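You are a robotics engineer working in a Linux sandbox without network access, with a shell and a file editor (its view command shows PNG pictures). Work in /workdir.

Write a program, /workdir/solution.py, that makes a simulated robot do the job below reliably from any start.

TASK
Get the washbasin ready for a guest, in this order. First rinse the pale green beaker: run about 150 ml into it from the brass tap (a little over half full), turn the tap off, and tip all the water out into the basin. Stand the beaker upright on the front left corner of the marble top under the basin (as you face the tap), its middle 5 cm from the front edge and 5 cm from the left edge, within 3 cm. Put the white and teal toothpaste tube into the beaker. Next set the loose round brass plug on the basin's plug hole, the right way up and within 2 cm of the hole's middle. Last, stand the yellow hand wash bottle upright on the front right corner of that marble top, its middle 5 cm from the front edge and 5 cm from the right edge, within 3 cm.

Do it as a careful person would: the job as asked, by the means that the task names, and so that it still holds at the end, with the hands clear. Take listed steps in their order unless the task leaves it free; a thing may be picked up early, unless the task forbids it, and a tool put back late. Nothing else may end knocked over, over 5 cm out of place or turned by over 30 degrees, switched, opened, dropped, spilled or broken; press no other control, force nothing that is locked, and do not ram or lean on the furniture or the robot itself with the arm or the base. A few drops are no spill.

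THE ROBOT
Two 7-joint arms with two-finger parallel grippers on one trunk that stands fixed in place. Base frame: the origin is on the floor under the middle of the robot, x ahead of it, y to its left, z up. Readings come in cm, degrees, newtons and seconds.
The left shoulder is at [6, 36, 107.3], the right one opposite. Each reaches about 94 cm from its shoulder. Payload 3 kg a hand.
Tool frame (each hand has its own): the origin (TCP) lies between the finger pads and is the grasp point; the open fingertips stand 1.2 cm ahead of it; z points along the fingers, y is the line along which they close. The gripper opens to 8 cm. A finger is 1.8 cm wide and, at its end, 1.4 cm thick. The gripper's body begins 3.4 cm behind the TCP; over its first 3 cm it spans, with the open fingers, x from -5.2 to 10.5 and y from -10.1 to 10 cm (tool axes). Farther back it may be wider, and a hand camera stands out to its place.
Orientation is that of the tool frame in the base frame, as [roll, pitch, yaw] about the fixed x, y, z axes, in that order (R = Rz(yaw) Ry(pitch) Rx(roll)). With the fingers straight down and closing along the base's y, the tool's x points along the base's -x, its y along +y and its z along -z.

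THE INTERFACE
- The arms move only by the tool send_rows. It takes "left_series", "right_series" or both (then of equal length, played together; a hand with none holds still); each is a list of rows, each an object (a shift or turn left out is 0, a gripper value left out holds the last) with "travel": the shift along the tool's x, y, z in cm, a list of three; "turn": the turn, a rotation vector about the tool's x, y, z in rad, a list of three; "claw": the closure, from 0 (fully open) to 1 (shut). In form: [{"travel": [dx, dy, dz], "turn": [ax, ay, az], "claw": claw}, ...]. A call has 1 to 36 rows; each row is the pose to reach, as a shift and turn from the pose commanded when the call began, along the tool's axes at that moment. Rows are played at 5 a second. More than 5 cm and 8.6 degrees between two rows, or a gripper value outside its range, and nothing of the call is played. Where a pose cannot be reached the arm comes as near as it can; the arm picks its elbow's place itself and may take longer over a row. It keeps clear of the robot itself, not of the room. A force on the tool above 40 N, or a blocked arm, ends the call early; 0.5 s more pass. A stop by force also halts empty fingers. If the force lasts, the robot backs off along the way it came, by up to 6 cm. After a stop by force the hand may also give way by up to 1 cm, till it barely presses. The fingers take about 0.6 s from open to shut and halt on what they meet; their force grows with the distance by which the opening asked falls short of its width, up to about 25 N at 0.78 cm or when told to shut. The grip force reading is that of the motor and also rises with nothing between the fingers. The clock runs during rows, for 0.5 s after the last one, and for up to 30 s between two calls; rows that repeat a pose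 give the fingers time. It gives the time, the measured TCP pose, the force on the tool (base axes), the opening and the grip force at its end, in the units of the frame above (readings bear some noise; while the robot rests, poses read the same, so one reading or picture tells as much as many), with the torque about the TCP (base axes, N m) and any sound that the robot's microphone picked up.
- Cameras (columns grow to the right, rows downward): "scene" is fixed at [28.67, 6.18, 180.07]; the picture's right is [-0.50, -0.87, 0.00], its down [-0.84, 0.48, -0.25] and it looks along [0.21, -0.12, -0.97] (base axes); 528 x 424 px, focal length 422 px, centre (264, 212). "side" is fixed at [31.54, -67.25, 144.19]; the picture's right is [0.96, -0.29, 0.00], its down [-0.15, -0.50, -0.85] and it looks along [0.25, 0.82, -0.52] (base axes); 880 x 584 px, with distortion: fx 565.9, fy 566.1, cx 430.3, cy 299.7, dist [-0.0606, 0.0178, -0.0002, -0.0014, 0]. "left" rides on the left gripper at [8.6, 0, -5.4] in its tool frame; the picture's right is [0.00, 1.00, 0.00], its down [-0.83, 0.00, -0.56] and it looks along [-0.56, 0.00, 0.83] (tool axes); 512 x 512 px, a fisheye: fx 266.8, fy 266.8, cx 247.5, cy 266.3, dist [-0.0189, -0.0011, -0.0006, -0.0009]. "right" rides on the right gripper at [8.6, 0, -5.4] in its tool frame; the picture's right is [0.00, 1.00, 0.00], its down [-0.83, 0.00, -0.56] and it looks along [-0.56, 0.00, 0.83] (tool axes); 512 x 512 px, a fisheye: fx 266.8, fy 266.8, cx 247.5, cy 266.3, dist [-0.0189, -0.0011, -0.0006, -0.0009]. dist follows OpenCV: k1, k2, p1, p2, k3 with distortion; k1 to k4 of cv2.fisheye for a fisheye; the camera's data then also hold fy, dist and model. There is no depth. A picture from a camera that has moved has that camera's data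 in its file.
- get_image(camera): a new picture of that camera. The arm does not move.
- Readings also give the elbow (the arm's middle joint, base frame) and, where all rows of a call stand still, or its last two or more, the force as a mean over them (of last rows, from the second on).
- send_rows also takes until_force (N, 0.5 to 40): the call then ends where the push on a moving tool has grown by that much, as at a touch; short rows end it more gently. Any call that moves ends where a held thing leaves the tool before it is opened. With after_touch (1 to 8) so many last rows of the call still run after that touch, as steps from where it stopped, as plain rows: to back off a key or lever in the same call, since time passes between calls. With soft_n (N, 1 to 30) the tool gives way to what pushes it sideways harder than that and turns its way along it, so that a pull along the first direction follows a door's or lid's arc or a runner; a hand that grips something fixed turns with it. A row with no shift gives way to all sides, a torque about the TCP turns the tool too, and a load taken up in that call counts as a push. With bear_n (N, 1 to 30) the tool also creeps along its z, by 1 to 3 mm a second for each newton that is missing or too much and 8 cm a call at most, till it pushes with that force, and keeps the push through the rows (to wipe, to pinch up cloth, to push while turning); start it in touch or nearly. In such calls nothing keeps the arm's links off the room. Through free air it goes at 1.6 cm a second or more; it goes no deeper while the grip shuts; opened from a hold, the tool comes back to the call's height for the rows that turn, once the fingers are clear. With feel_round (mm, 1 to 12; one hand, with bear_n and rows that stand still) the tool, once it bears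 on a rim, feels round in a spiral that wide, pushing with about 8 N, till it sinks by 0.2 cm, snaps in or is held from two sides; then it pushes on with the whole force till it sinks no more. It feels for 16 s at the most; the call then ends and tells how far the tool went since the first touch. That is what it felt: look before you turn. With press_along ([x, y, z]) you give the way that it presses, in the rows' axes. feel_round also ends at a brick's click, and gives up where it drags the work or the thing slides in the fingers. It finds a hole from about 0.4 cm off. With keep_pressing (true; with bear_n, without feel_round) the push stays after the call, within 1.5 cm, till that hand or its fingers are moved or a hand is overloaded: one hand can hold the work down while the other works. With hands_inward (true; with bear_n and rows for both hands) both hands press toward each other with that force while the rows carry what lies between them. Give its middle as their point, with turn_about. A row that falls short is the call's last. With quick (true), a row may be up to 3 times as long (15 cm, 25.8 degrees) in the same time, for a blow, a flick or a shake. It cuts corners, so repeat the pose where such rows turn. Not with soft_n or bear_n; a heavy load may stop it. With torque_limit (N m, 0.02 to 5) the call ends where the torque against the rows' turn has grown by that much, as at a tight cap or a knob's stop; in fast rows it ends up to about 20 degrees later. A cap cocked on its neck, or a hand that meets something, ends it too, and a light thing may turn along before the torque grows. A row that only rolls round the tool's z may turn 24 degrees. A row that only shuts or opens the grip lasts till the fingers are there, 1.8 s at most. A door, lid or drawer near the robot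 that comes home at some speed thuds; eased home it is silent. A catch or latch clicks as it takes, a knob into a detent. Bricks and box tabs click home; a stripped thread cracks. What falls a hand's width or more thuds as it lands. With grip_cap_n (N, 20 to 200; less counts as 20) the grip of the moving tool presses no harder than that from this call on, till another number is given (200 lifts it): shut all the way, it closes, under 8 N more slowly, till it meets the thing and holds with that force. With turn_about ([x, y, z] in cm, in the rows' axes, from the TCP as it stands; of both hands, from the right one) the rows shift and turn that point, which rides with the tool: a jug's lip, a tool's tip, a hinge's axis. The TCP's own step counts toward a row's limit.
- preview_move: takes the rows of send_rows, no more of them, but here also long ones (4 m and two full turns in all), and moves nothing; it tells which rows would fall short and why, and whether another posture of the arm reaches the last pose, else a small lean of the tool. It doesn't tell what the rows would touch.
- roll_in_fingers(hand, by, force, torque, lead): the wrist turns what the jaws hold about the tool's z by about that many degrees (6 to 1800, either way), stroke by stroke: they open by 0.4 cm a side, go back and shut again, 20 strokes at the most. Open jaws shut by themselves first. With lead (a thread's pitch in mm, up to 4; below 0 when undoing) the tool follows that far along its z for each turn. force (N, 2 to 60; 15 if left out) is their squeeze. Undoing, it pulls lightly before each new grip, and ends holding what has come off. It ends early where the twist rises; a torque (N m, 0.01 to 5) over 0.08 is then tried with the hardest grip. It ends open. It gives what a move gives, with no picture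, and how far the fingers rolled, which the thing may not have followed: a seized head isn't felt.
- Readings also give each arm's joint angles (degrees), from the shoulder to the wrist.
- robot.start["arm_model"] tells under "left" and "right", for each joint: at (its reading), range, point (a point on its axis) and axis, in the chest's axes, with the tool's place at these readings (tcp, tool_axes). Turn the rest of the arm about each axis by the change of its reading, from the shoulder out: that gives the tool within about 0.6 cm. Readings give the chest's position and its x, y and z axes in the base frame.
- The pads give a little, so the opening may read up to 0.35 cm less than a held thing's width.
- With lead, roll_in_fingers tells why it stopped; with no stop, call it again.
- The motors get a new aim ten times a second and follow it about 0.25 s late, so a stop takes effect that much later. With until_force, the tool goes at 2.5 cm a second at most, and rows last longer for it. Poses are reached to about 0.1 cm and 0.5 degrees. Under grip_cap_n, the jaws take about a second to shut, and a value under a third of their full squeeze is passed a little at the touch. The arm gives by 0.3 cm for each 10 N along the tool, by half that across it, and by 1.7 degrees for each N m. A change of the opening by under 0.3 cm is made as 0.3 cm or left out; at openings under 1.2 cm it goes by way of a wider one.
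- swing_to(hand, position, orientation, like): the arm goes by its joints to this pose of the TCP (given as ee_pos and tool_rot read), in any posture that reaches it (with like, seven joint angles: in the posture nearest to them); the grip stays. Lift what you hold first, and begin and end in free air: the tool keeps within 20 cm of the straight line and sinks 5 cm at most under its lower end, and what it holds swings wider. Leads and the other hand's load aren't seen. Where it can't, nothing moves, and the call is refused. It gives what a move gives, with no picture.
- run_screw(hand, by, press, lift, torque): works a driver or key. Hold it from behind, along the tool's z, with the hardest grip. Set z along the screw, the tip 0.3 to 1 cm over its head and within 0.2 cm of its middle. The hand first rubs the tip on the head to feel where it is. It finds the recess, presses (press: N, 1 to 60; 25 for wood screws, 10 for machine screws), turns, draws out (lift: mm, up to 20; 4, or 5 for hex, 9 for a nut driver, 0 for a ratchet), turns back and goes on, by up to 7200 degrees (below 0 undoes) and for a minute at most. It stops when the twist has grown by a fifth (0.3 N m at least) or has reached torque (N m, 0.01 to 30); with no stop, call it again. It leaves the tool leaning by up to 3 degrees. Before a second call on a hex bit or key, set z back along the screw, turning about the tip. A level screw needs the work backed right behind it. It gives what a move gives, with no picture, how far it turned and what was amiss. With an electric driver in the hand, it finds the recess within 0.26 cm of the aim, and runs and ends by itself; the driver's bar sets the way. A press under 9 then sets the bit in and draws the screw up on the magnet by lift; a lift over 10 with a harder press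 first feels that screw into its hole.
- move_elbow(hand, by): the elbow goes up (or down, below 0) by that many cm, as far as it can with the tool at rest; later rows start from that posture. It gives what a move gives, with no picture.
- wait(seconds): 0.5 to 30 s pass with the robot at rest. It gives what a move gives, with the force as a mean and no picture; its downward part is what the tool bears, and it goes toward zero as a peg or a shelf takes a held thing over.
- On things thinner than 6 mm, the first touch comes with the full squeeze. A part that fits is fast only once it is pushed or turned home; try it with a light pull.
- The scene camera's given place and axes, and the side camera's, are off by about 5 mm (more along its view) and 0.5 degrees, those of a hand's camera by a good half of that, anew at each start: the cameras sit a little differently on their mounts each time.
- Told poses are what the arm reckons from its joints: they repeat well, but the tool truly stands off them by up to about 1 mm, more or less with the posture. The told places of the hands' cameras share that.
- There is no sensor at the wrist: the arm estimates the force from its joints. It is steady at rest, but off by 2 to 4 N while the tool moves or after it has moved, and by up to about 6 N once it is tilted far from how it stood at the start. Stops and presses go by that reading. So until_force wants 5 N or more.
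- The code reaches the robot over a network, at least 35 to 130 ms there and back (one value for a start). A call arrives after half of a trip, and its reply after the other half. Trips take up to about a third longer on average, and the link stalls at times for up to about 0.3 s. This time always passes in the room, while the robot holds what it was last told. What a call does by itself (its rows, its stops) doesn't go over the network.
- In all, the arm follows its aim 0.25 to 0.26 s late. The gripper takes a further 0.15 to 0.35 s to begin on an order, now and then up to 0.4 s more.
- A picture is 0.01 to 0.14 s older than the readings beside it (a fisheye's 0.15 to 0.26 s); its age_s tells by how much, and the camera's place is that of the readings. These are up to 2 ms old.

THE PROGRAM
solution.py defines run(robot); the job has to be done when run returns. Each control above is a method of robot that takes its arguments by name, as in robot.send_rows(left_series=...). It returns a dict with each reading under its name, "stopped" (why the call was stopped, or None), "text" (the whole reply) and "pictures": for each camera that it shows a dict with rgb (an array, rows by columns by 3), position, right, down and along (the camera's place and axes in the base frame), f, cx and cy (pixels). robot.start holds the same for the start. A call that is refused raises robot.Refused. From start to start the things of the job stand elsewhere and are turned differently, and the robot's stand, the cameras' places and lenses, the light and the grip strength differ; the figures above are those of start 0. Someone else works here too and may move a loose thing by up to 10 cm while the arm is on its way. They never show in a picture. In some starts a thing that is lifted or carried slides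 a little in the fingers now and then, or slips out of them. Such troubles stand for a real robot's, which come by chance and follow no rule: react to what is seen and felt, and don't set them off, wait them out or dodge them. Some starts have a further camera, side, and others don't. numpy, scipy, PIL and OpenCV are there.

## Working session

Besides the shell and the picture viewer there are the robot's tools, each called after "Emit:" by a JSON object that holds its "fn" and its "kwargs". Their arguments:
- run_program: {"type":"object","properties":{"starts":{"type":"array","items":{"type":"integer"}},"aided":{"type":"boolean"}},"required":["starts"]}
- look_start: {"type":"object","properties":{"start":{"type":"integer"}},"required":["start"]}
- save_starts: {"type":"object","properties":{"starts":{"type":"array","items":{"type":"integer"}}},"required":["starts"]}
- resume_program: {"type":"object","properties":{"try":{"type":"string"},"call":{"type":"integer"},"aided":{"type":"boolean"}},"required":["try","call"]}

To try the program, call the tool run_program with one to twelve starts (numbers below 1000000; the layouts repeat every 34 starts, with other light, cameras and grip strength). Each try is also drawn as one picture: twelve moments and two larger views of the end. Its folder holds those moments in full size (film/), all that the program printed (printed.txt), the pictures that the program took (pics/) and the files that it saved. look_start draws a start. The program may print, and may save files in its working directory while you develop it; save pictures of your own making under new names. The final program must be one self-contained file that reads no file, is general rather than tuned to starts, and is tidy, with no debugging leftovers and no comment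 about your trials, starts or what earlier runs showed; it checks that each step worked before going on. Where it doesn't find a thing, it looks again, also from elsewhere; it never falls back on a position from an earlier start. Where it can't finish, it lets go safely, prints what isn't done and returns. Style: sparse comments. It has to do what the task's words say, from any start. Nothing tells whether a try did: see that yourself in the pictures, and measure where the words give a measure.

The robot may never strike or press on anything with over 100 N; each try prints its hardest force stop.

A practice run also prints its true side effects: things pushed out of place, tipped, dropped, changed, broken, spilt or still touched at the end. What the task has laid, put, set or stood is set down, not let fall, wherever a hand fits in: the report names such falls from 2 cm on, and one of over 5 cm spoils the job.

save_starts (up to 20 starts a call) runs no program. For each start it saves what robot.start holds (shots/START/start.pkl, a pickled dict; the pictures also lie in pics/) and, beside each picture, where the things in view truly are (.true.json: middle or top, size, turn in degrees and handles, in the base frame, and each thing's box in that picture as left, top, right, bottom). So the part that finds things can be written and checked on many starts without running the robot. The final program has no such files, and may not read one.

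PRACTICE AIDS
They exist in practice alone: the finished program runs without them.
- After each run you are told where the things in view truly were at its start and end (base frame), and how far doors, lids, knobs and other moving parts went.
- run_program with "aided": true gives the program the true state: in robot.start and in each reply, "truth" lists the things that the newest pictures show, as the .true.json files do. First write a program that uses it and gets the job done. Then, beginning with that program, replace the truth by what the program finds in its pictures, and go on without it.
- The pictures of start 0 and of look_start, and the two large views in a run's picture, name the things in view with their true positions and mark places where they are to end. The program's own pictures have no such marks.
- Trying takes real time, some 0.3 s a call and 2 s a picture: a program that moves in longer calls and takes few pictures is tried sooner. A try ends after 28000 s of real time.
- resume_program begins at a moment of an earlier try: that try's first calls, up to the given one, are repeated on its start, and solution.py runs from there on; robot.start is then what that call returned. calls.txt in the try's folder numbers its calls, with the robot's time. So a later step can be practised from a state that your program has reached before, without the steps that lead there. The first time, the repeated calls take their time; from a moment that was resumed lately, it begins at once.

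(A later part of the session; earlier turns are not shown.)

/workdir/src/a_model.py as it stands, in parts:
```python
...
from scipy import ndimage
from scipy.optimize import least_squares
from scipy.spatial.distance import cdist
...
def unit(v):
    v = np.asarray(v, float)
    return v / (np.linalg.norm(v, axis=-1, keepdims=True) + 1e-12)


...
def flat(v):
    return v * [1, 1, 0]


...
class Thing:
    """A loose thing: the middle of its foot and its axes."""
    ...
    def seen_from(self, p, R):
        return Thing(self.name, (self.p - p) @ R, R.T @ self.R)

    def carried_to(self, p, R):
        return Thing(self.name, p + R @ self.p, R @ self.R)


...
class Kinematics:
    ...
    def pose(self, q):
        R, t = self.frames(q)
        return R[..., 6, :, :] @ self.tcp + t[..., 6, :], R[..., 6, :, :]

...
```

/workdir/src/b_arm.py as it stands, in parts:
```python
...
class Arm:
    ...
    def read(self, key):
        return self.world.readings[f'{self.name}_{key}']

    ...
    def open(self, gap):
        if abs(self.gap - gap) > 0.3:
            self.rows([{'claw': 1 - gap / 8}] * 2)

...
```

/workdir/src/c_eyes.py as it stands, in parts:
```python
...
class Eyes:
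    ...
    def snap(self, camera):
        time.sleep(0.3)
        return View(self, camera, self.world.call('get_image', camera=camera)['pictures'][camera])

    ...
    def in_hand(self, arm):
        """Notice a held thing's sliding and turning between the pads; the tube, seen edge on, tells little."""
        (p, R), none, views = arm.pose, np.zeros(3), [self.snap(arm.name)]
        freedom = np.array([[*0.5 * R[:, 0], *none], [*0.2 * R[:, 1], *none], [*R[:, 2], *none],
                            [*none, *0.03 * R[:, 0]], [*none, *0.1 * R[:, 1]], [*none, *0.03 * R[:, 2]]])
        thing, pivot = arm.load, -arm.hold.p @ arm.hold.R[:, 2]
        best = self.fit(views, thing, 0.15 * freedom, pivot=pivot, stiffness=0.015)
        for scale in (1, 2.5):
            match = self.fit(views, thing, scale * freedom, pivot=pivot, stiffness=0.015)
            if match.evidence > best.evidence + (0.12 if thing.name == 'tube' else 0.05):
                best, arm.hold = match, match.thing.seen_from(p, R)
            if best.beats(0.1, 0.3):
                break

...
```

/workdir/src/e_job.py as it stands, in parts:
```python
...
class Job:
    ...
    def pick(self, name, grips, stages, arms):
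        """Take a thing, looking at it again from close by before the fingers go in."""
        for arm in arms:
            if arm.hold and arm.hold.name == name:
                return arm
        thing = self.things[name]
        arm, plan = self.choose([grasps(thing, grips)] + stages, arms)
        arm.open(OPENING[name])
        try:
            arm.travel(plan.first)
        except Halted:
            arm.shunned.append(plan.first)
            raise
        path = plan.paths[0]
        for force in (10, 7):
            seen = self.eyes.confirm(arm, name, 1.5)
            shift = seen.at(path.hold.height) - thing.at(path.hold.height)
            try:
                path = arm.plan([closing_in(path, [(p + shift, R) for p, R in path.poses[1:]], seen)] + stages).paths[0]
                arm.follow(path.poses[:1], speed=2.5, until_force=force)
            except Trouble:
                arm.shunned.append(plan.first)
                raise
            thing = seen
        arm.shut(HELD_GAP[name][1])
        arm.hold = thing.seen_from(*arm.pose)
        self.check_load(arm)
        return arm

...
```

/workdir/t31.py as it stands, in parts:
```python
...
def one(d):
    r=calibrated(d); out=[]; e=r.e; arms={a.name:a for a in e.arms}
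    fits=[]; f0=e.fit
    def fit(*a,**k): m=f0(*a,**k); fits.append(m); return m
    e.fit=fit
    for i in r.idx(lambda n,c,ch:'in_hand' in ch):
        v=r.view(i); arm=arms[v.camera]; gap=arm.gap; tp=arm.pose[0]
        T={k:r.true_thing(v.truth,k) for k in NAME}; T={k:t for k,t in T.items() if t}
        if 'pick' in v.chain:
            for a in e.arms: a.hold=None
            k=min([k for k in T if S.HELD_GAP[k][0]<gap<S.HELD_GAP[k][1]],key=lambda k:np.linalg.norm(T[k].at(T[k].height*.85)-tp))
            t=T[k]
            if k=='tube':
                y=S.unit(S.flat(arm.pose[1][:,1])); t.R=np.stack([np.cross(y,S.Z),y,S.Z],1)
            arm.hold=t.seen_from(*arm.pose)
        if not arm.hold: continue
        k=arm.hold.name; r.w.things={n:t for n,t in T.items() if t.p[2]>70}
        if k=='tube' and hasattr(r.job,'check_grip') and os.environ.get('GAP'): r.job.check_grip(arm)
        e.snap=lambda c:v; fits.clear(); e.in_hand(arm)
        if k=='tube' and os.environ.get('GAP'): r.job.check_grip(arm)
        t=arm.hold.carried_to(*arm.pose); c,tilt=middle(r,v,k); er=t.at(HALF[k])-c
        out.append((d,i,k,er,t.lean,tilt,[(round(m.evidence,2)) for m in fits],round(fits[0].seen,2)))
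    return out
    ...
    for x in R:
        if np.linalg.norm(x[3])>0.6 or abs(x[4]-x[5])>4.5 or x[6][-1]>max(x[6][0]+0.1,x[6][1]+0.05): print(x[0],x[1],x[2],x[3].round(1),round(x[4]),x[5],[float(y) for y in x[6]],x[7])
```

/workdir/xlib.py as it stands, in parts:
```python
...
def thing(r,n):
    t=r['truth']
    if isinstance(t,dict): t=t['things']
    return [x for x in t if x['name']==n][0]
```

Emit:
{"fn": "run_program", "kwargs": {"starts": [178,179,180,181,182,183,185,187,188,189,190,191], "aided": true}}

```text
start 178: the program ran to its end; ended at 512 s after 226 calls; force stops 0; side effects: none; picture: runs/025_start178/film.png
truly, at the start (base frame, cm): rinsing beaker middle [49.5, 23.2, 81.0], turned 0.0 degrees; basin middle [60.4, 4.4, 83.9], turned 0.0 degrees; vanity top middle [59.6, 3.9, 76.0], turned 0.0 degrees; toothpaste tube middle [44.0, -15.0, 84.8], turned 0.0 degrees; basin plug middle [54.0, -16.0, 78.1], turned 0.0 degrees; plug hole top [60.4, 4.4, 78.7], turned 0.0 degrees; hand wash bottle middle [73.6, -14.1, 85.0], turned -84.0 degrees; temperature knob middle [77.0, 12.3, 112.2], turned to 0.0 degrees (shut -45.0, open 45.0); tap lever middle [76.0, 12.3, 107.1], turned to 0.0 degrees (shut 0.0, open 48.0); bottle cap middle [73.6, -14.1, 93.0], turned -84.0 degrees
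truly, at the end (base frame, cm): rinsing beaker middle [44.3, 22.3, 81.0], turned 0.0 degrees; basin middle [60.4, 4.4, 83.9], turned 0.0 degrees; vanity top middle [59.6, 3.9, 76.0], turned 0.0 degrees; toothpaste tube middle [44.3, 22.3, 85.3], turned 0.0 degrees; basin plug middle [60.4, 4.4, 80.2], turned -30.0 degrees; plug hole top [60.4, 4.4, 78.7], turned 0.0 degrees; hand wash bottle middle [44.2, -14.6, 85.0], turned -84.0 degrees
truly, parts that move: temperature knob turns from -45 (shut) to 45 (open) degrees: 0 at the start, -0.1 to 1 on the way, 1 at the end; tap lever turns from 0 (shut) to 48 (open) degrees: 0 at the start, 0 to 9.4 on the way, -0 at the end; vanity drawer slides from 0 (shut) to 300 (open) mm: 0 at the start, 0 to 0 on the way, 0 at the end

start 179: the program ran to its end; ended at 477 s after 216 calls; force stops 0; side effects: none; picture: runs/025_start179/film.png
truly, at the start (base frame, cm): rinsing beaker middle [42.9, 18.4, 81.0], turned -167.0 degrees; basin middle [55.4, -0.6, 83.9], turned 0.0 degrees; vanity top middle [54.6, -1.1, 76.0], turned 0.0 degrees; toothpaste tube middle [39.0, -20.0, 84.8], turned 0.0 degrees; basin plug middle [49.0, -21.0, 78.1], turned 0.0 degrees; plug hole top [55.4, -0.6, 78.7], turned 0.0 degrees; hand wash bottle middle [69.9, -21.7, 85.0], turned -2.0 degrees; temperature knob middle [72.0, 7.3, 112.2], turned to 0.0 degrees (shut -45.0, open 45.0); tap lever middle [71.0, 7.3, 107.1], turned to 0.0 degrees (shut 0.0, open 48.0); bottle cap middle [69.9, -21.7, 93.0], turned -2.0 degrees
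truly, at the end (base frame, cm): rinsing beaker middle [39.2, 17.4, 81.0], turned -167.0 degrees; basin middle [55.4, -0.6, 83.9], turned 0.0 degrees; vanity top middle [54.6, -1.1, 76.0], turned 0.0 degrees; toothpaste tube middle [39.3, 17.5, 85.3], turned 16.0 degrees; basin plug middle [55.4, -0.6, 80.2], turned -46.0 degrees; plug hole top [55.4, -0.6, 78.7], turned 0.0 degrees; hand wash bottle middle [39.4, -19.4, 85.0], turned 88.0 degrees
truly, parts that move: temperature knob turns from -45 (shut) to 45 (open) degrees: 0 at the start, -0.1 to 1.3 on the way, 1.3 at the end; tap lever turns from 0 (shut) to 48 (open) degrees: 0 at the start, 0 to 9.7 on the way, -0 at the end; vanity drawer slides from 0 (shut) to 300 (open) mm: 0 at the start, 0 to 0 on the way, 0 at the end

start 180: the program ran to its end; ended at 491 s after 219 calls; force stops 0; side effects: none; picture: runs/025_start180/film.png
truly, at the start (base frame, cm): rinsing beaker middle [41.6, 19.5, 81.0], turned 3.0 degrees; basin middle [55.4, -0.6, 83.9], turned 0.0 degrees; vanity top middle [54.6, -1.1, 76.0], turned 0.0 degrees; toothpaste tube middle [39.0, -20.0, 84.8], turned 0.0 degrees; basin plug middle [55.0, -20.8, 78.1], turned -172.0 degrees; plug hole top [55.4, -0.6, 78.7], turned 0.0 degrees; hand wash bottle middle [70.7, -20.0, 85.0], turned -5.0 degrees; temperature knob middle [72.0, 7.3, 112.2], turned to 0.0 degrees (shut -45.0, open 45.0); tap lever middle [71.0, 7.3, 107.1], turned to 0.0 degrees (shut 0.0, open 48.0); bottle cap middle [70.7, -20.0, 93.0], turned -5.0 degrees
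truly, at the end (base frame, cm): rinsing beaker middle [39.2, 17.2, 81.0], turned 7.0 degrees; basin middle [55.4, -0.6, 83.9], turned 0.0 degrees; vanity top middle [54.6, -1.1, 76.0], turned 0.0 degrees; toothpaste tube middle [39.2, 17.4, 85.3], turned 17.0 degrees; basin plug middle [55.3, -0.8, 80.6], turned 144.0 degrees; plug hole top [55.4, -0.6, 78.7], turned 0.0 degrees; hand wash bottle middle [39.3, -19.6, 85.0], turned -65.0 degrees
truly, parts that move: temperature knob turns from -45 (shut) to 45 (open) degrees: 0 at the start, -0.6 to 0.6 on the way, 0.6 at the end; tap lever turns from 0 (shut) to 48 (open) degrees: 0 at the start, 0 to 9.6 on the way, -0 at the end; vanity drawer slides from 0 (shut) to 300 (open) mm: 0 at the start, 0 to 0 on the way, 0 at the end; soap pump slides from 0 (shut) to 13 (open) mm: -0 at the start, -0 to -0 on the way, -0 at the end

start 181: the program ran to its end; ended at 514 s after 239 calls; force stops 0; side effects: none; picture: runs/025_start181/film.png
truly, at the start (base frame, cm): rinsing beaker middle [49.5, 23.2, 81.0], turned 0.0 degrees; basin middle [60.4, 4.4, 83.9], turned 0.0 degrees; vanity top middle [59.6, 3.9, 76.0], turned 0.0 degrees; toothpaste tube middle [44.0, -15.0, 84.8], turned 0.0 degrees; basin plug middle [57.1, -16.1, 78.1], turned 177.0 degrees; plug hole top [60.4, 4.4, 78.7], turned 0.0 degrees; hand wash bottle middle [66.7, -16.9, 85.0], turned -178.0 degrees; temperature knob middle [77.0, 12.3, 112.2], turned to 0.0 degrees (shut -45.0, open 45.0); tap lever middle [76.0, 12.3, 107.1], turned to 0.0 degrees (shut 0.0, open 48.0); bottle cap middle [66.7, -16.9, 93.0], turned -178.0 degrees
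truly, at the end (base frame, cm): rinsing beaker middle [44.2, 22.3, 81.0], turned 1.0 degrees; basin middle [60.4, 4.4, 83.9], turned 0.0 degrees; vanity top middle [59.6, 3.9, 76.0], turned 0.0 degrees; toothpaste tube middle [43.8, 22.4, 85.3], turned 16.0 degrees; basin plug middle [60.4, 4.5, 80.2], turned 179.0 degrees; plug hole top [60.4, 4.4, 78.7], turned 0.0 degrees; hand wash bottle middle [44.1, -14.5, 85.0], turned -178.0 degrees
truly, parts that move: temperature knob turns from -45 (shut) to 45 (open) degrees: 0 at the start, -0.7 to 0.8 on the way, 0.7 at the end; tap lever turns from 0 (shut) to 48 (open) degrees: 0 at the start, 0 to 9.6 on the way, -0 at the end; vanity drawer slides from 0 (shut) to 300 (open) mm: 0 at the start, 0 to 0 on the way, 0 at the end
right: row 20: held thing left tool; commanded p | tube is not in fingers

start 182: the program ran to its end; ended at 432 s after 194 calls; force stops 0; side effects: none; picture: runs/025_start182/film.png
truly, at the start (base frame, cm): rinsing beaker middle [56.1, 18.2, 81.0], turned 179.0 degrees; basin middle [65.4, -0.6, 83.9], turned 0.0 degrees; vanity top middle [64.6, -1.1, 76.0], turned 0.0 degrees; toothpaste tube middle [49.0, -20.0, 84.8], turned 0.0 degrees; basin plug middle [60.2, -22.5, 78.1], turned -1.0 degrees; plug hole top [65.4, -0.6, 78.7], turned 0.0 degrees; hand wash bottle middle [82.6, -21.8, 85.0], turned 86.0 degrees; temperature knob middle [82.0, 7.3, 112.2], turned to 0.0 degrees (shut -45.0, open 45.0); tap lever middle [81.0, 7.3, 107.1], turned to 0.0 degrees (shut 0.0, open 48.0); bottle cap middle [82.6, -21.8, 93.0], turned 86.0 degrees
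truly, at the end (base frame, cm): rinsing beaker middle [49.2, 17.3, 81.0], turned -140.0 degrees; basin middle [65.4, -0.6, 83.9], turned 0.0 degrees; vanity top middle [64.6, -1.1, 76.0], turned 0.0 degrees; toothpaste tube middle [49.1, 17.3, 85.3], turned 0.0 degrees; basin plug middle [65.5, -0.6, 80.2], turned -16.0 degrees; plug hole top [65.4, -0.6, 78.7], turned 0.0 degrees; hand wash bottle middle [49.0, -19.4, 85.0], turned 70.0 degrees
truly, parts that move: temperature knob turns from -45 (shut) to 45 (open) degrees: 0 at the start, -0.8 to 0.1 on the way, 0.1 at the end; tap lever turns from 0 (shut) to 48 (open) degrees: 0 at the start, 0 to 10 on the way, -0 at the end; vanity drawer slides from 0 (shut) to 300 (open) mm: 0 at the start, 0 to 0 on the way, 0 at the end

start 183: the program ran to its end; ended at 482 s after 222 calls; force stops 0; side effects: none; picture: runs/025_start183/film.png
truly, at the start (base frame, cm): rinsing beaker middle [57.3, 19.4, 81.0], turned 87.0 degrees; basin middle [65.4, -0.6, 83.9], turned 0.0 degrees; vanity top middle [64.6, -1.1, 76.0], turned 0.0 degrees; toothpaste tube middle [49.0, -20.0, 84.8], turned 0.0 degrees; basin plug middle [59.0, -21.0, 78.1], turned 0.0 degrees; plug hole top [65.4, -0.6, 78.7], turned 0.0 degrees; hand wash bottle middle [74.6, -19.9, 85.0], turned 82.0 degrees; temperature knob middle [82.0, 7.3, 112.2], turned to 0.0 degrees (shut -45.0, open 45.0); tap lever middle [81.0, 7.3, 107.1], turned to 0.0 degrees (shut 0.0, open 48.0); bottle cap middle [74.6, -19.9, 93.0], turned 82.0 degrees
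truly, at the end (base frame, cm): rinsing beaker middle [49.0, 17.3, 81.0], turned 132.0 degrees; basin middle [65.4, -0.6, 83.9], turned 0.0 degrees; vanity top middle [64.6, -1.1, 76.0], turned 0.0 degrees; toothpaste tube middle [49.0, 17.3, 85.3], turned 0.0 degrees; basin plug middle [65.4, -0.7, 80.2], turned -29.0 degrees; plug hole top [65.4, -0.6, 78.7], turned 0.0 degrees; hand wash bottle middle [49.3, -19.4, 85.0], turned 82.0 degrees
truly, parts that move: temperature knob turns from -45 (shut) to 45 (open) degrees: 0 at the start, -0.8 to 0.2 on the way, 0.2 at the end; tap lever turns from 0 (shut) to 48 (open) degrees: 0 at the start, 0 to 10.1 on the way, -0 at the end; vanity drawer slides from 0 (shut) to 300 (open) mm: 0 at the start, 0 to 0 on the way, 0 at the end

start 185: the program ran to its end; ended at 564 s after 268 calls; force stops 0; side effects: none; picture: runs/025_start185/film.png
truly, at the start (base frame, cm): rinsing beaker middle [42.5, 19.9, 81.0], turned -75.0 degrees; basin middle [60.4, 4.4, 83.9], turned 0.0 degrees; vanity top middle [59.6, 3.9, 76.0], turned 0.0 degrees; toothpaste tube middle [44.0, -15.0, 84.8], turned 0.0 degrees; basin plug middle [54.0, -16.0, 78.1], turned 0.0 degrees; plug hole top [60.4, 4.4, 78.7], turned 0.0 degrees; hand wash bottle middle [77.4, -15.8, 85.0], turned -88.0 degrees; temperature knob middle [77.0, 12.3, 112.2], turned to 0.0 degrees (shut -45.0, open 45.0); tap lever middle [76.0, 12.3, 107.1], turned to 0.0 degrees (shut 0.0, open 48.0); bottle cap middle [77.4, -15.8, 93.0], turned -88.0 degrees
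truly, at the end (base frame, cm): rinsing beaker middle [44.3, 22.2, 81.0], turned -74.0 degrees; basin middle [60.4, 4.4, 83.9], turned 0.0 degrees; vanity top middle [59.6, 3.9, 76.0], turned 0.0 degrees; toothpaste tube middle [44.1, 22.1, 85.3], turned 0.0 degrees; basin plug middle [60.4, 4.5, 80.2], turned -52.0 degrees; plug hole top [60.4, 4.4, 78.7], turned 0.0 degrees; hand wash bottle middle [44.2, -14.4, 85.0], turned -103.0 degrees
truly, parts that move: temperature knob turns from -45 (shut) to 45 (open) degrees: 0 at the start, -0.4 to 1.2 on the way, 1.2 at the end; tap lever turns from 0 (shut) to 48 (open) degrees: 0 at the start, 0 to 9.8 on the way, -0 at the end; vanity drawer slides from 0 (shut) to 300 (open) mm: 0 at the start, 0 to 0 on the way, 0 at the end
plug is not where it was | right arm finds no free way | right arm finds no free way

start 187: the program ran to its end; ended at 463 s after 204 calls; force stops 0; side effects: none; picture: runs/025_start187/film.png
truly, at the start (base frame, cm): rinsing beaker middle [42.2, 21.3, 81.0], turned -89.0 degrees; basin middle [60.4, 4.4, 83.9], turned 0.0 degrees; vanity top middle [59.6, 3.9, 76.0], turned 0.0 degrees; toothpaste tube middle [44.0, -15.0, 84.8], turned 0.0 degrees; basin plug middle [54.0, -16.0, 78.1], turned 0.0 degrees; plug hole top [60.4, 4.4, 78.7], turned 0.0 degrees; hand wash bottle middle [63.8, -16.3, 85.0], turned 80.0 degrees; bottle cap middle [63.8, -16.3, 93.0], turned 80.0 degrees; temperature knob middle [77.0, 12.3, 112.2], turned to 0.0 degrees (shut -45.0, open 45.0); tap lever middle [76.0, 12.3, 107.1], turned to 0.0 degrees (shut 0.0, open 48.0)
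truly, at the end (base frame, cm): rinsing beaker middle [44.1, 22.1, 81.0], turned -90.0 degrees; basin middle [60.4, 4.4, 83.9], turned 0.0 degrees; vanity top middle [59.6, 3.9, 76.0], turned 0.0 degrees; toothpaste tube middle [44.3, 22.2, 85.3], turned 1.0 degrees; basin plug middle [60.3, 4.4, 80.2], turned -17.0 degrees; plug hole top [60.4, 4.4, 78.7], turned 0.0 degrees; hand wash bottle middle [44.3, -14.5, 85.0], turned 80.0 degrees
truly, parts that move: temperature knob turns from -45 (shut) to 45 (open) degrees: 0 at the start, 0 to 1.1 on the way, 1.1 at the end; tap lever turns from 0 (shut) to 48 (open) degrees: 0 at the start, 0 to 9.3 on the way, -0 at the end; vanity drawer slides from 0 (shut) to 300 (open) mm: 0 at the start, 0 to 0 on the way, 0 at the end
SLID beaker [-15.8  16.7  92.3] lean 2 err [ 0.1

start 188: the program ran to its end; ended at 442 s after 196 calls; force stops 0; side effects: none; picture: runs/025_start188/film.png
truly, at the start (base frame, cm): rinsing beaker middle [59.5, 23.2, 81.0], turned 0.0 degrees; basin middle [70.4, 4.4, 83.9], turned 0.0 degrees; vanity top middle [69.6, 3.9, 76.0], turned 0.0 degrees; toothpaste tube middle [54.0, -15.0, 84.8], turned 0.0 degrees; basin plug middle [51.6, -8.3, 78.1], turned 180.0 degrees; plug hole top [70.4, 4.4, 78.7], turned 0.0 degrees; hand wash bottle middle [79.2, -17.0, 85.0], turned -176.0 degrees; bottle cap middle [79.2, -17.0, 93.0], turned -176.0 degrees; temperature knob middle [87.0, 12.3, 112.2], turned to 0.0 degrees (shut -45.0, open 45.0); tap lever middle [86.0, 12.3, 107.1], turned to 0.0 degrees (shut 0.0, open 48.0)
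truly, at the end (base frame, cm): rinsing beaker middle [54.3, 22.3, 81.0], turned 16.0 degrees; basin middle [70.4, 4.4, 83.9], turned 0.0 degrees; vanity top middle [69.6, 3.9, 76.0], turned 0.0 degrees; toothpaste tube middle [54.3, 22.4, 85.3], turned 0.0 degrees; basin plug middle [70.4, 4.4, 80.2], turned -178.0 degrees; plug hole top [70.4, 4.4, 78.7], turned 0.0 degrees; hand wash bottle middle [54.2, -14.4, 85.0], turned -176.0 degrees; bottle cap middle [54.2, -14.4, 93.0], turned -176.0 degrees
truly, parts that move: temperature knob turns from -45 (shut) to 45 (open) degrees: 0 at the start, -0.4 to 0.7 on the way, 0.7 at the end; tap lever turns from 0 (shut) to 48 (open) degrees: 0 at the start, 0 to 10.1 on the way, -0 at the end; vanity drawer slides from 0 (shut) to 300 (open) mm: 0 at the start, 0 to 0 on the way, 0 at the end

start 189: the program ran to its end; ended at 480 s after 222 calls; force stops 0; side effects: none; picture: runs/025_start189/film.png
truly, at the start (base frame, cm): rinsing beaker middle [45.7, 22.5, 81.0], turned 77.0 degrees; basin middle [60.4, 4.4, 83.9], turned 0.0 degrees; vanity top middle [59.6, 3.9, 76.0], turned 0.0 degrees; toothpaste tube middle [44.0, -15.0, 84.8], turned 0.0 degrees; basin plug middle [54.0, -16.0, 78.1], turned 0.0 degrees; plug hole top [60.4, 4.4, 78.7], turned 0.0 degrees; hand wash bottle middle [66.7, -16.3, 85.0], turned -174.0 degrees; temperature knob middle [77.0, 12.3, 112.2], turned to 0.0 degrees (shut -45.0, open 45.0); tap lever middle [76.0, 12.3, 107.1], turned to 0.0 degrees (shut 0.0, open 48.0); bottle cap middle [66.7, -16.3, 93.0], turned -174.0 degrees
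truly, at the end (base frame, cm): rinsing beaker middle [44.0, 22.2, 81.0], turned 74.0 degrees; basin middle [60.4, 4.4, 83.9], turned 0.0 degrees; vanity top middle [59.6, 3.9, 76.0], turned 0.0 degrees; toothpaste tube middle [44.7, 22.3, 85.3], turned 15.0 degrees; basin plug middle [60.5, 4.4, 80.2], turned 8.0 degrees; plug hole top [60.4, 4.4, 78.7], turned 0.0 degrees; hand wash bottle middle [44.3, -14.5, 85.0], turned -144.0 degrees
truly, parts that move: temperature knob turns from -45 (shut) to 45 (open) degrees: 0 at the start, -1.2 to 0.3 on the way, 0.3 at the end; tap lever turns from 0 (shut) to 48 (open) degrees: 0 at the start, 0 to 9 on the way, 0 at the end; vanity drawer slides from 0 (shut) to 300 (open) mm: 0 at the start, 0 to 0 on the way, 0 at the end
right: row 6: held thing left tool; commanded po | tube is not in fingers | SLID tube [-14.9 -16.1  77.3] lean 10 err [0.8 0

start 190: the program ran to its end; ended at 496 s after 231 calls; force stops 0; side effects: none; picture: runs/025_start190/film.png
truly, at the start (base frame, cm): rinsing beaker middle [38.1, 17.1, 81.0], turned 19.0 degrees; basin middle [55.4, -0.6, 83.9], turned 0.0 degrees; vanity top middle [54.6, -1.1, 76.0], turned 0.0 degrees; toothpaste tube middle [39.0, -20.0, 84.8], turned 0.0 degrees; basin plug middle [46.4, -18.8, 78.1], turned -96.0 degrees; plug hole top [55.4, -0.6, 78.7], turned 0.0 degrees; hand wash bottle middle [68.6, -19.1, 85.0], turned -84.0 degrees; temperature knob middle [72.0, 7.3, 112.2], turned to 0.0 degrees (shut -45.0, open 45.0); tap lever middle [71.0, 7.3, 107.1], turned to 0.0 degrees (shut 0.0, open 48.0); bottle cap middle [68.6, -19.1, 93.0], turned -84.0 degrees
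truly, at the end (base frame, cm): rinsing beaker middle [39.2, 17.5, 81.0], turned 14.0 degrees; basin middle [55.4, -0.6, 83.9], turned 0.0 degrees; vanity top middle [54.6, -1.1, 76.0], turned 0.0 degrees; toothpaste tube middle [39.3, 17.6, 85.3], turned 16.0 degrees; basin plug middle [55.4, -0.6, 80.2], turned -94.0 degrees; plug hole top [55.4, -0.6, 78.7], turned 0.0 degrees; hand wash bottle middle [39.0, -19.4, 85.0], turned -144.0 degrees
truly, parts that move: temperature knob turns from -45 (shut) to 45 (open) degrees: 0 at the start, -0.6 to 0.9 on the way, 0.9 at the end; tap lever turns from 0 (shut) to 48 (open) degrees: 0 at the start, 0 to 9.4 on the way, 0 at the end; vanity drawer slides from 0 (shut) to 300 (open) mm: 0 at the start, 0 to 0 on the way, 0 at the end

start 191: the program ran to its end; ended at 534 s after 241 calls; force stops 0; side effects: none; picture: runs/025_start191/film.png
truly, at the start (base frame, cm): rinsing beaker middle [49.5, 23.2, 81.0], turned 0.0 degrees; basin middle [60.4, 4.4, 83.9], turned 0.0 degrees; vanity top middle [59.6, 3.9, 76.0], turned 0.0 degrees; toothpaste tube middle [44.0, -15.0, 84.8], turned 0.0 degrees; basin plug middle [54.0, -16.0, 78.1], turned 0.0 degrees; plug hole top [60.4, 4.4, 78.7], turned 0.0 degrees; hand wash bottle middle [67.2, -14.8, 85.0], turned 91.0 degrees; temperature knob middle [77.0, 12.3, 112.2], turned to 0.0 degrees (shut -45.0, open 45.0); tap lever middle [76.0, 12.3, 107.1], turned to 0.0 degrees (shut 0.0, open 48.0); bottle cap middle [67.2, -14.8, 93.0], turned 91.0 degrees
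truly, at the end (base frame, cm): rinsing beaker middle [44.3, 22.3, 81.0], turned 0.0 degrees; basin middle [60.4, 4.4, 83.9], turned 0.0 degrees; vanity top middle [59.6, 3.9, 76.0], turned 0.0 degrees; toothpaste tube middle [44.6, 22.3, 85.3], turned 15.0 degrees; basin plug middle [60.4, 4.5, 80.2], turned 12.0 degrees; plug hole top [60.4, 4.4, 78.7], turned 0.0 degrees; hand wash bottle middle [44.2, -14.6, 85.0], turned 121.0 degrees
truly, parts that move: temperature knob turns from -45 (shut) to 45 (open) degrees: 0 at the start, -0.5 to 0.9 on the way, 0.9 at the end; tap lever turns from 0 (shut) to 48 (open) degrees: 0 at the start, 0 to 10.1 on the way, -0 at the end; vanity drawer slides from 0 (shut) to 300 (open) mm: 0 at the start, 0 to 0 on the way, 0 at the end
HELD_OFF beaker [-15.9  16.2  92.6] lean 1 err [ | SLID beaker [ 3.  -1.5 92.8] lean 1 err [ 0.  -0 | right: row 19: held thing left tool; commanded p | tube is not in fingers | SLID tube [-14.8 -16.1  76.9] lean 9 err [0.8 0.
```

```bash
cd /workdir; cat > ev_lines.sh <<'E'
#!/bin/bash
# ev_lines.sh run pattern before after
grep -v "travel<\|plan .* cost" runs/$1/log.txt | grep -B${3:-3} -A${4:-3} "$2" | sed -E 's/ q \[[^]]*\]//; s/<move_over_rim//; s/stopped in //; s/ +/ /g' | cut -c1-${5:-150}
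E
chmod +x ev_lines.sh; echo 185; ./ev_lines.sh 025_start185 "plug is not where" 3 32; echo 189;  ./ev_lines.sh 025_start189 "tube is not in" 3 28; echo 191; ./ev_lines.sh 025_start191 "HELD_OFF\|SLID" 2 1;  ./ev_lines.sh 025_start191 "tube is not in" 4 0;  ./ev_lines.sh 025_start181 "tube is not in" 4 0
```

```text
185
 confirm plug ev0.54 s1.00 [ -6.5 -20.3 76.6] lean 0 err [-0. 0.1 0. ] true tilt 0 | top ev0.54 s1.00 [ -6.5 -20.3 76.6] pic 25
#139 342.6 pick<set_plug r [ -6.6 -22.5 82.8] F [-2.3, 0.2, -0.7] gap 4.54 0.1 
 confirm plug ev-0.17 s1.00 [ -6.3 -20.3 76.6] lean 0 err [ 8.1 -2.8 0. ] true tilt 0 | top ev0.47 s1.00 [-14.5 -17.4 76.6] pic 26
Trouble: the plug is not where it was
#141 348.1 withdraw<recover r [ -7.8 -30.4 89.1] F [-2.1, 0.6, -2.2] gap 4.54 0.0 
 any plug 2 ev0.86 s2.00 [-14.5 -17.4 76.6] lean 0 err [-0.1 0.1 0. ] true tilt 0
 confirm plug ev0.53 s1.00 [-14.4 -17.5 76.6] lean 0 err [-0. 0. 0.] true tilt 0 | top ev0.53 s1.00 [-14.5 -17.5 76.6] pic 30
#152 367.5 pick<set_plug r [-15.9 -18.6 83. ] F [-2.9, 1.0, 0.2] gap 4.54 0.0 
 confirm plug ev0.55 s1.00 [-14.4 -17.5 76.6] lean 0 err [0.1 0.1 0. ] true tilt 0 | top ev0.55 s1.00 [-14.4 -17.4 76.6] pic 31
#154 372.0 pick<set_plug r [-14.3 -17.4 79.6] F [-2.9, 2.1, -0.6] gap 4.54 0.3 
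#155 374.8 shut<pick r [-14.3 -17.4 79.6] F [-3.4, 1.2, -0.4] gap 1.66 28.7 
 held plug [-14.4 -17.5 76.6] lean 0 err [ 0.2 -0. 0. ] true tilt 0 0.0 ev0.42 s0.96 ev0.45 s0.96 pic 32
 plan failed right 0.1
Trouble: the right arm finds no free way
 plan failed right 0.1
Trouble: the right arm finds no free way
#157 377.2 convey<set_down<move_along_top r [-14.3 -17.4 81. ] F [-2.0, 0.4, -0.4] gap 1.66 29.2 
 held plug [-14.3 -17.5 78.1] lean 0 err [ 0.1 0.1 -0. ] true tilt 0 0.0 ev0.39 s0.96 ev0.44 s0.93 pic 33
#159 380.6 lower<set_down<move_along_top r [-14.3 -17.5 79.6] F [0.1, 1.6, -0.4] gap 1.66 28.8 row 9 (right hand): the force on the tool changed by as
#160 381.9 open<set_down<move_along_top r [-14.3 -17.5 79.6] F [0.0, 1.6, -0.4] gap 4.46 0.0 
#161 384.3 set_down<move_along_top<let_go r [-16.3 -18.9 84.5] F [-2.2, -0.5, -1.5] gap 4.46 0.0 
#162 385.8 set_down<move_along_top<let_go r [-18.2 -20.7 89.4] F [-2.3, -0.2, -0.1] gap 4.46 0.1 
 confirm plug ev0.51 s1.00 [-14.4 -17.6 76.6] lean 0 err [ 0. -0. 0.] true tilt 0 | top ev0.51 s1.00 [-14.4 -17.6 76.6] pic 34
 any beaker 2 ev0.43 s1.85 [-16.1 17.7 76.6] lean 0 err [-0. -0.2 0. ] true tilt 0
 any bottle 2 ev0.57 s1.37 [ 17.1 -20.4 76.6] lean 0 err [ 0.1 -0.2 0. ] true tilt 0
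 any plug 2 ev0.02 s0.05 [ 15.8 -12.4 76.6] lean 0 err [30.2 5.1 0. ] true tilt 0
 any tube 2 ev0.37 s0.90 [-16.3 17.8 77.1] lean 1 err [ 0. -0. 0.] true tilt 0
 any plug 4 ev0.04 s0.10 [ 15.8 -12.4 76.6] lean 0 err [30.2 5.1 0. ] true tilt 0
 any plug 5 ev0.69 s4.00 [-14.5 -17.4 76.6] lean 0 err [-0.1 0.1 0. ] true tilt 0
 any plug 5 ev1.10 s4.00 [-14.5 -17.4 76.6] lean 0 err [-0.1 0.1 0. ] true tilt 0
 confirm plug ev0.55 s1.00 [-14.5 -17.5 76.6] lean 0 err [-0. 0. 0.] true tilt 0 | top ev0.55 s1.00 [-14.5 -17.5 76.6] pic 47
#204 451.9 pick<set_plug r [-14.6 -19.7 82.8] F [-2.1, 0.0, -0.4] gap 4.46 0.0 
 confirm plug ev0.54 s1.00 [-14.4 -17.4 76.6] lean 0 err [0. 0.1 0. ] true tilt 0 | top ev0.54 s1.00 [-14.4 -17.4 76.6] pic 48
#206 456.8 pick<set_plug r [-14.4 -17.4 79.5] F [-3.3, -1.2, -1.4] gap 4.46 0.0 
#207 459.4 shut<pick r [-14.4 -17.4 79.5] F [-3.8, -1.1, -1.3] gap 1.66 28.9 
 held plug [-14.4 -17.4 76.6] lean 0 err [0. 0.1 0. ] true tilt 0 0.0 ev0.36 s0.82 ev0.40 s0.84 pic 49
189
#117 270.8 convey<carry r [-14.4 -16.2 91.8] F [-0.6, -1.0, -1.1] gap 1.22 24.4 
#118 272.4 convey<carry r [-14.4 -16.2 95.5] F [-0.8, 0.1, 0.0] gap 0.0 18.8 row 6 (right hand): the held thing left the tool; the commanded pose is n
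Trouble: the right arm stopped: row 6 (right hand): the held thing left the tool; the commanded pose is now the measured one
the tube is not in the fingers
#119 273.8 open<recover r [-14.4 -16.3 95.5] F [-0.5, 0.0, -0.1] gap 4.5 0.1 
#120 278.4 withdraw<recover r [-14.4 -16.3 105.6] F [-0.1, -2.0, -1.1] gap 4.5 0.1 
 any tube 2 ev0.31 s1.42 [-14.3 -16.2 76.6] lean 0 err [ 0.1 -0. 0. ] true tilt 0
 confirm tube ev0.40 s0.83 [-14.4 -16.2 76.6] lean 0 err [0.1 0. 0. ] true tilt 0 | top ev0.39 s0.83 [-14.4 -16.2 76.6] pic 24
#128 294.6 pick<put_tube r [-15.1 -16.4 94.7] F [-0.3, -2.6, 0.2] gap 4.5 0.0 
 confirm tube ev0.34 s0.74 [-14.2 -16.1 76.6] lean 0 err [0.3 0.1 0. ] true tilt 0 | top ev0.34 s0.73 [-14.2 -16.1 76.6] pic 25
#130 300.1 pick<put_tube r [-14.2 -16.1 90.7] F [-0.7, -0.2, 0.4] gap 4.5 0.1 
#131 302.7 shut<pick r [-14.2 -16.1 90.7] F [-0.4, -0.2, 0.5] gap 1.15 24.1 
SLID tube [-14.9 -16.1 77.3] lean 10 err [0.8 0.1 0.6] true tilt 1 2.0 ev0.20 s0.56 ev0.26 s0.61 pic 26
#133 306.3 convey<carry r [-14.2 -16.1 92.1] F [0.1, -0.1, -3.2] gap 1.15 24.3 
#134 308.1 convey<carry r [-15.9 -16.5 92.1] F [-0.1, -0.6, -1.8] gap 1.15 24.0 
#135 313.4 convey<carry r [-15.9 -16.5 109.2] F [1.2, 0.0, -1.6] gap 1.15 24.2 
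 held tube [-14.5 -16.3 95.2] lean 0 err [0.7 0.1 0.1] true tilt 9 0.0 ev0.26 s0.76 ev0.26 s0.64 pic 27
#137 319.8 convey<set_down r [-10.4 0.3 109.1] F [1.0, -0.5, -0.1] gap 1.15 23.9 
#138 324.6 convey<set_down r [-17.8 17.6 109.1] F [1.4, -1.1, -0.8] gap 1.15 24.0 
 held tube [-16.3 17.8 95.1] lean 0 err [ 0.6 0.1 -0. ] true tilt 10 0.0 ev0.25 s0.61 ev0.28 s0.63 pic 28
 confirm beaker ev0.40 s0.92 [-16.2 17.8 76.6] lean 0 err [ 0.2 0. -0. ] true tilt 0 | top ev0.39 s0.92 [-16.2 17.8 76.6] pic 29
#141 328.0 convey<set_down r [-17.7 17.6 109.2] F [1.1, -1.4, -1.3] gap 1.15 23.7 
#142 331.9 lower<set_down r [-17.6 17.6 100.9] F [0.3, -0.7, 0.2] gap 1.15 23.9 
#143 335.9 lower<set_down r [-17.7 17.6 92.5] F [-1.2, 0.1, -1.0] gap 1.15 23.9 
#144 338.3 lower<set_down r [-17.7 17.7 91.3] F [-0.9, -0.7, 1.2] gap 1.15 24.2 row 9 (right hand): the force on the tool changed by as much as was as
#145 339.7 lower<set_down r [-17.7 17.6 91.3] F [-1.1, -0.4, 1.6] gap 1.15 23.7 row 3 (right hand): the force on the tool changed by as much as was as
#146 341.1 open<set_down r [-17.7 17.6 91.3] F [-1.1, -0.5, 1.0] gap 4.46 0.0 
#147 343.4 set_down<put_tube r [-19.7 17.3 96.4] F [0.4, -1.0, 1.0] gap 4.46 0.0 
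#148 346.2 set_down<put_tube r [-21.7 16.9 101.6] F [1.4, -0.1, 0.4] gap 4.46 0.0 
 confirm tube ev0.27 s0.55 [-15.1 18.4 77.1] lean 2 err [0.3 0.3 0. ] true tilt 0 | top ev0.30 s0.57 [-14.9 18.5 76.6] pic 30
 confirm plug ev0.53 s1.00 [ -6.4 -20.4 76.6] lean 0 err [0. 0.1 0. ] true tilt 0 | top ev0.54 s1.00 [ -6.5 -20.4 76.6] pic 31
#156 364.3 pick<set_plug r [ -8.1 -21.9 82.9] F [1.6, -1.6, 0.2] gap 4.46 0.0 
191
#65 168.4 convey<carry<rinse r [-16. 16.5 83.7] F [-0.6, 2.4, 4.9] gap 7.03 21.0 
#66 173.4 convey<carry<rinse r [-15.8 16.3 98.9] F [1.6, 1.3, -3.2] gap 7.03 20.8 
HELD_OFF beaker [-15.9 16.2 92.6] lean 1 err [-0.8 -0.3 0.7] true tilt 0 1.3 ev0.12 s0.76 ev0.22 s0.64 pic 17
#68 184.5 convey<carry<rinse r [ -4.3 -3.1 100.1] F [-0.3, 1.0, -4.3] gap 7.03 20.8 
#69 186.9 convey<carry<rinse r [ 2.5 -1.5 99.8] F [-0.7, -0.1, -2.2] gap 7.03 20.2 
SLID beaker [ 3. -1.5 92.8] lean 1 err [ 0. -0.1 0.1] true tilt 1 1.1 ev0.19 s0.57 ev0.30 s0.65 pic 18
#71 189.4 open<fill<_fill l [-35.5 50.6 110.1] F [-0.7, 2.1, -1.5] gap 3.46 0.1 
--
#151 352.0 pick<put_tube r [-14.2 -16.1 90.6] F [-0.1, 0.4, -2.3] gap 4.45 0.0 
#152 354.6 shut<pick r [-14.2 -16.2 90.7] F [0.1, 0.6, -2.1] gap 1.14 20.4 
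SLID tube [-14.8 -16.1 76.9] lean 9 err [0.8 0.1 0.2] true tilt 0 1.9 ev0.21 s0.56 ev0.28 s0.63 pic 31
#154 358.6 convey<carry r [-14.2 -16.2 92.2] F [-1.0, -0.7, -2.7] gap 1.14 20.6 
#138 322.1 convey<carry r [-16.4 -19.4 91.8] F [-0.9, -0.8, -2.4] gap 1.22 21.2 
#139 324.1 convey<carry r [-14.5 -16.2 91.8] F [-0.5, -0.3, -2.3] gap 1.22 21.1 
#140 328.3 convey<carry r [-14.5 -16.2 105.5] F [0.3, -0.5, -2.3] gap 0.0 16.1 row 19 (right hand): the held thing left the tool; the commanded pose i
Trouble: the right arm stopped: row 19 (right hand): the held thing left the tool; the commanded pose is now the measured one
the tube is not in the fingers
#138 310.8 convey<carry r [-16.2 -19.3 91.8] F [-1.0, 0.3, -3.5] gap 1.22 36.7 
#139 312.8 convey<carry r [-14.6 -16.3 91.7] F [-1.6, -1.5, -1.7] gap 1.22 36.6 
#140 317.1 convey<carry r [-14.4 -16.3 106.2] F [0.1, 0.7, -2.6] gap 0.0 29.0 row 20 (right hand): the held thing left the tool; the commanded pose is
Trouble: the right arm stopped: row 20 (right hand): the held thing left the tool; the commanded pose is now the measured one
the tube is not in the fingers
```

```bash
cd /workdir && python - <<'E'
p='src/c_eyes.py'; s=open(p).read()
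old=s[s.index("        (p, R), none, views = arm.pose"):s.index("        thing, pivot = arm.load")]
new='''        (p, R), views = arm.pose, [self.snap(arm.name)]
        axes = np.array([Z, np.cross(R[:, 1], Z), R[:, 1]])
        freedom = block_diag(axes * [[1], [0.5], [0.2]], axes * [[0.03], [0.03], [0.1]])
'''
s=s.replace(old,new)
open(p,'w').write(s)
p='src/a_model.py'; s=open(p).read()
s=s.replace("from scipy.optimize","from scipy.linalg import block_diag\nfrom scipy.optimize")
s=s.replace('''    def carried_to(self, p, R):''','''    def pinched_by(self, p, R):
        """The thing in a tool's frame once the shutting pads have centred it and turned its flat side to them."""
        local = self.seen_from(p, R)
        axis = unit(local.R[:, 2] * [1, 0, 1])
        return Thing(self.name, local.p * [1, 0, 1], np.stack([np.cross(Y, axis), Y, axis], 1))

    def carried_to(self, p, R):''')
open(p,'w').write(s)
p='src/e_job.py'; s=open(p).read()
s=s.replace("arm.hold = thing.seen_from(*arm.pose)","arm.hold = thing.pinched_by(*arm.pose)")
open(p,'w').write(s)
p='t31.py'; s=open(p).read()
s=s.replace('''            if k=='tube':
                y=S.unit(S.flat(arm.pose[1][:,1])); t.R=np.stack([np.cross(y,S.Z),y,S.Z],1)
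            arm.hold=t.seen_from(*arm.pose)''','''            t.p=t.p+np.r_[np.random.default_rng(i).normal(size=2)*0.2,0]; t.p[2]=76.6
            arm.hold=t.pinched_by(*arm.pose)''')
s=s.replace("or x[6][-1]>max(x[6][0]+0.1,x[6][1]+0.05)","").replace("np.linalg.norm(x[3])>0.6","np.linalg.norm(x[3])>0.7")
open(p,'w').write(s)
E
time GAP=1 RUNS='runs/0[12][5-8]_*' python t31.py
```

```text
beaker 337 [[0.1, 0.18, 0.26, 0.32], [0.03, 0.12, 0.19, 0.21], [0.3, 0.95, 1.48, 3.47]]
tube 183 [[0.1, 0.29, 0.58, 0.73], [0.05, 0.12, 0.16, 0.18], [0.2, 0.72, 1.82, 4.49]]
plug 184 [[0.15, 0.33, 0.47, 0.71], [0.06, 0.18, 0.31, 0.46], [0.92, 3.14, 4.32, 6.4]]
bottle 118 [[0.15, 0.26, 0.33, 0.38], [0.0, 0.06, 0.08, 0.14], [0.18, 0.36, 0.57, 0.74]]
015_start136 27 plug [ 0.   0.1 -0.1] 1 7 [0.29, 0.35] 0.82
017_start164 26 plug [-0.3 -0.6  0. ] 0 0 [0.32, 0.37] 0.85
018_start177 39 plug [ 0.3  0.1 -0.1] 1 7 [0.31, 0.33] 0.82
018_start177 40 plug [ 0.6  0.3 -0.5] 14 13 [0.29, 0.37] 0.82
025_start181 32 tube [ 0.7  0.2 -0.1] 6 2 [0.24, 0.28] 0.62
025_start181 33 tube [ 0.7  0.2 -0.1] 6 2 [0.26, 0.29] 0.62
025_start185 33 plug [ 0.4  0.3 -0.3] 5 0 [0.37, 0.43] 0.95
real	3m39.307s
user	6m58.664s
sys	0m3.597s
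```

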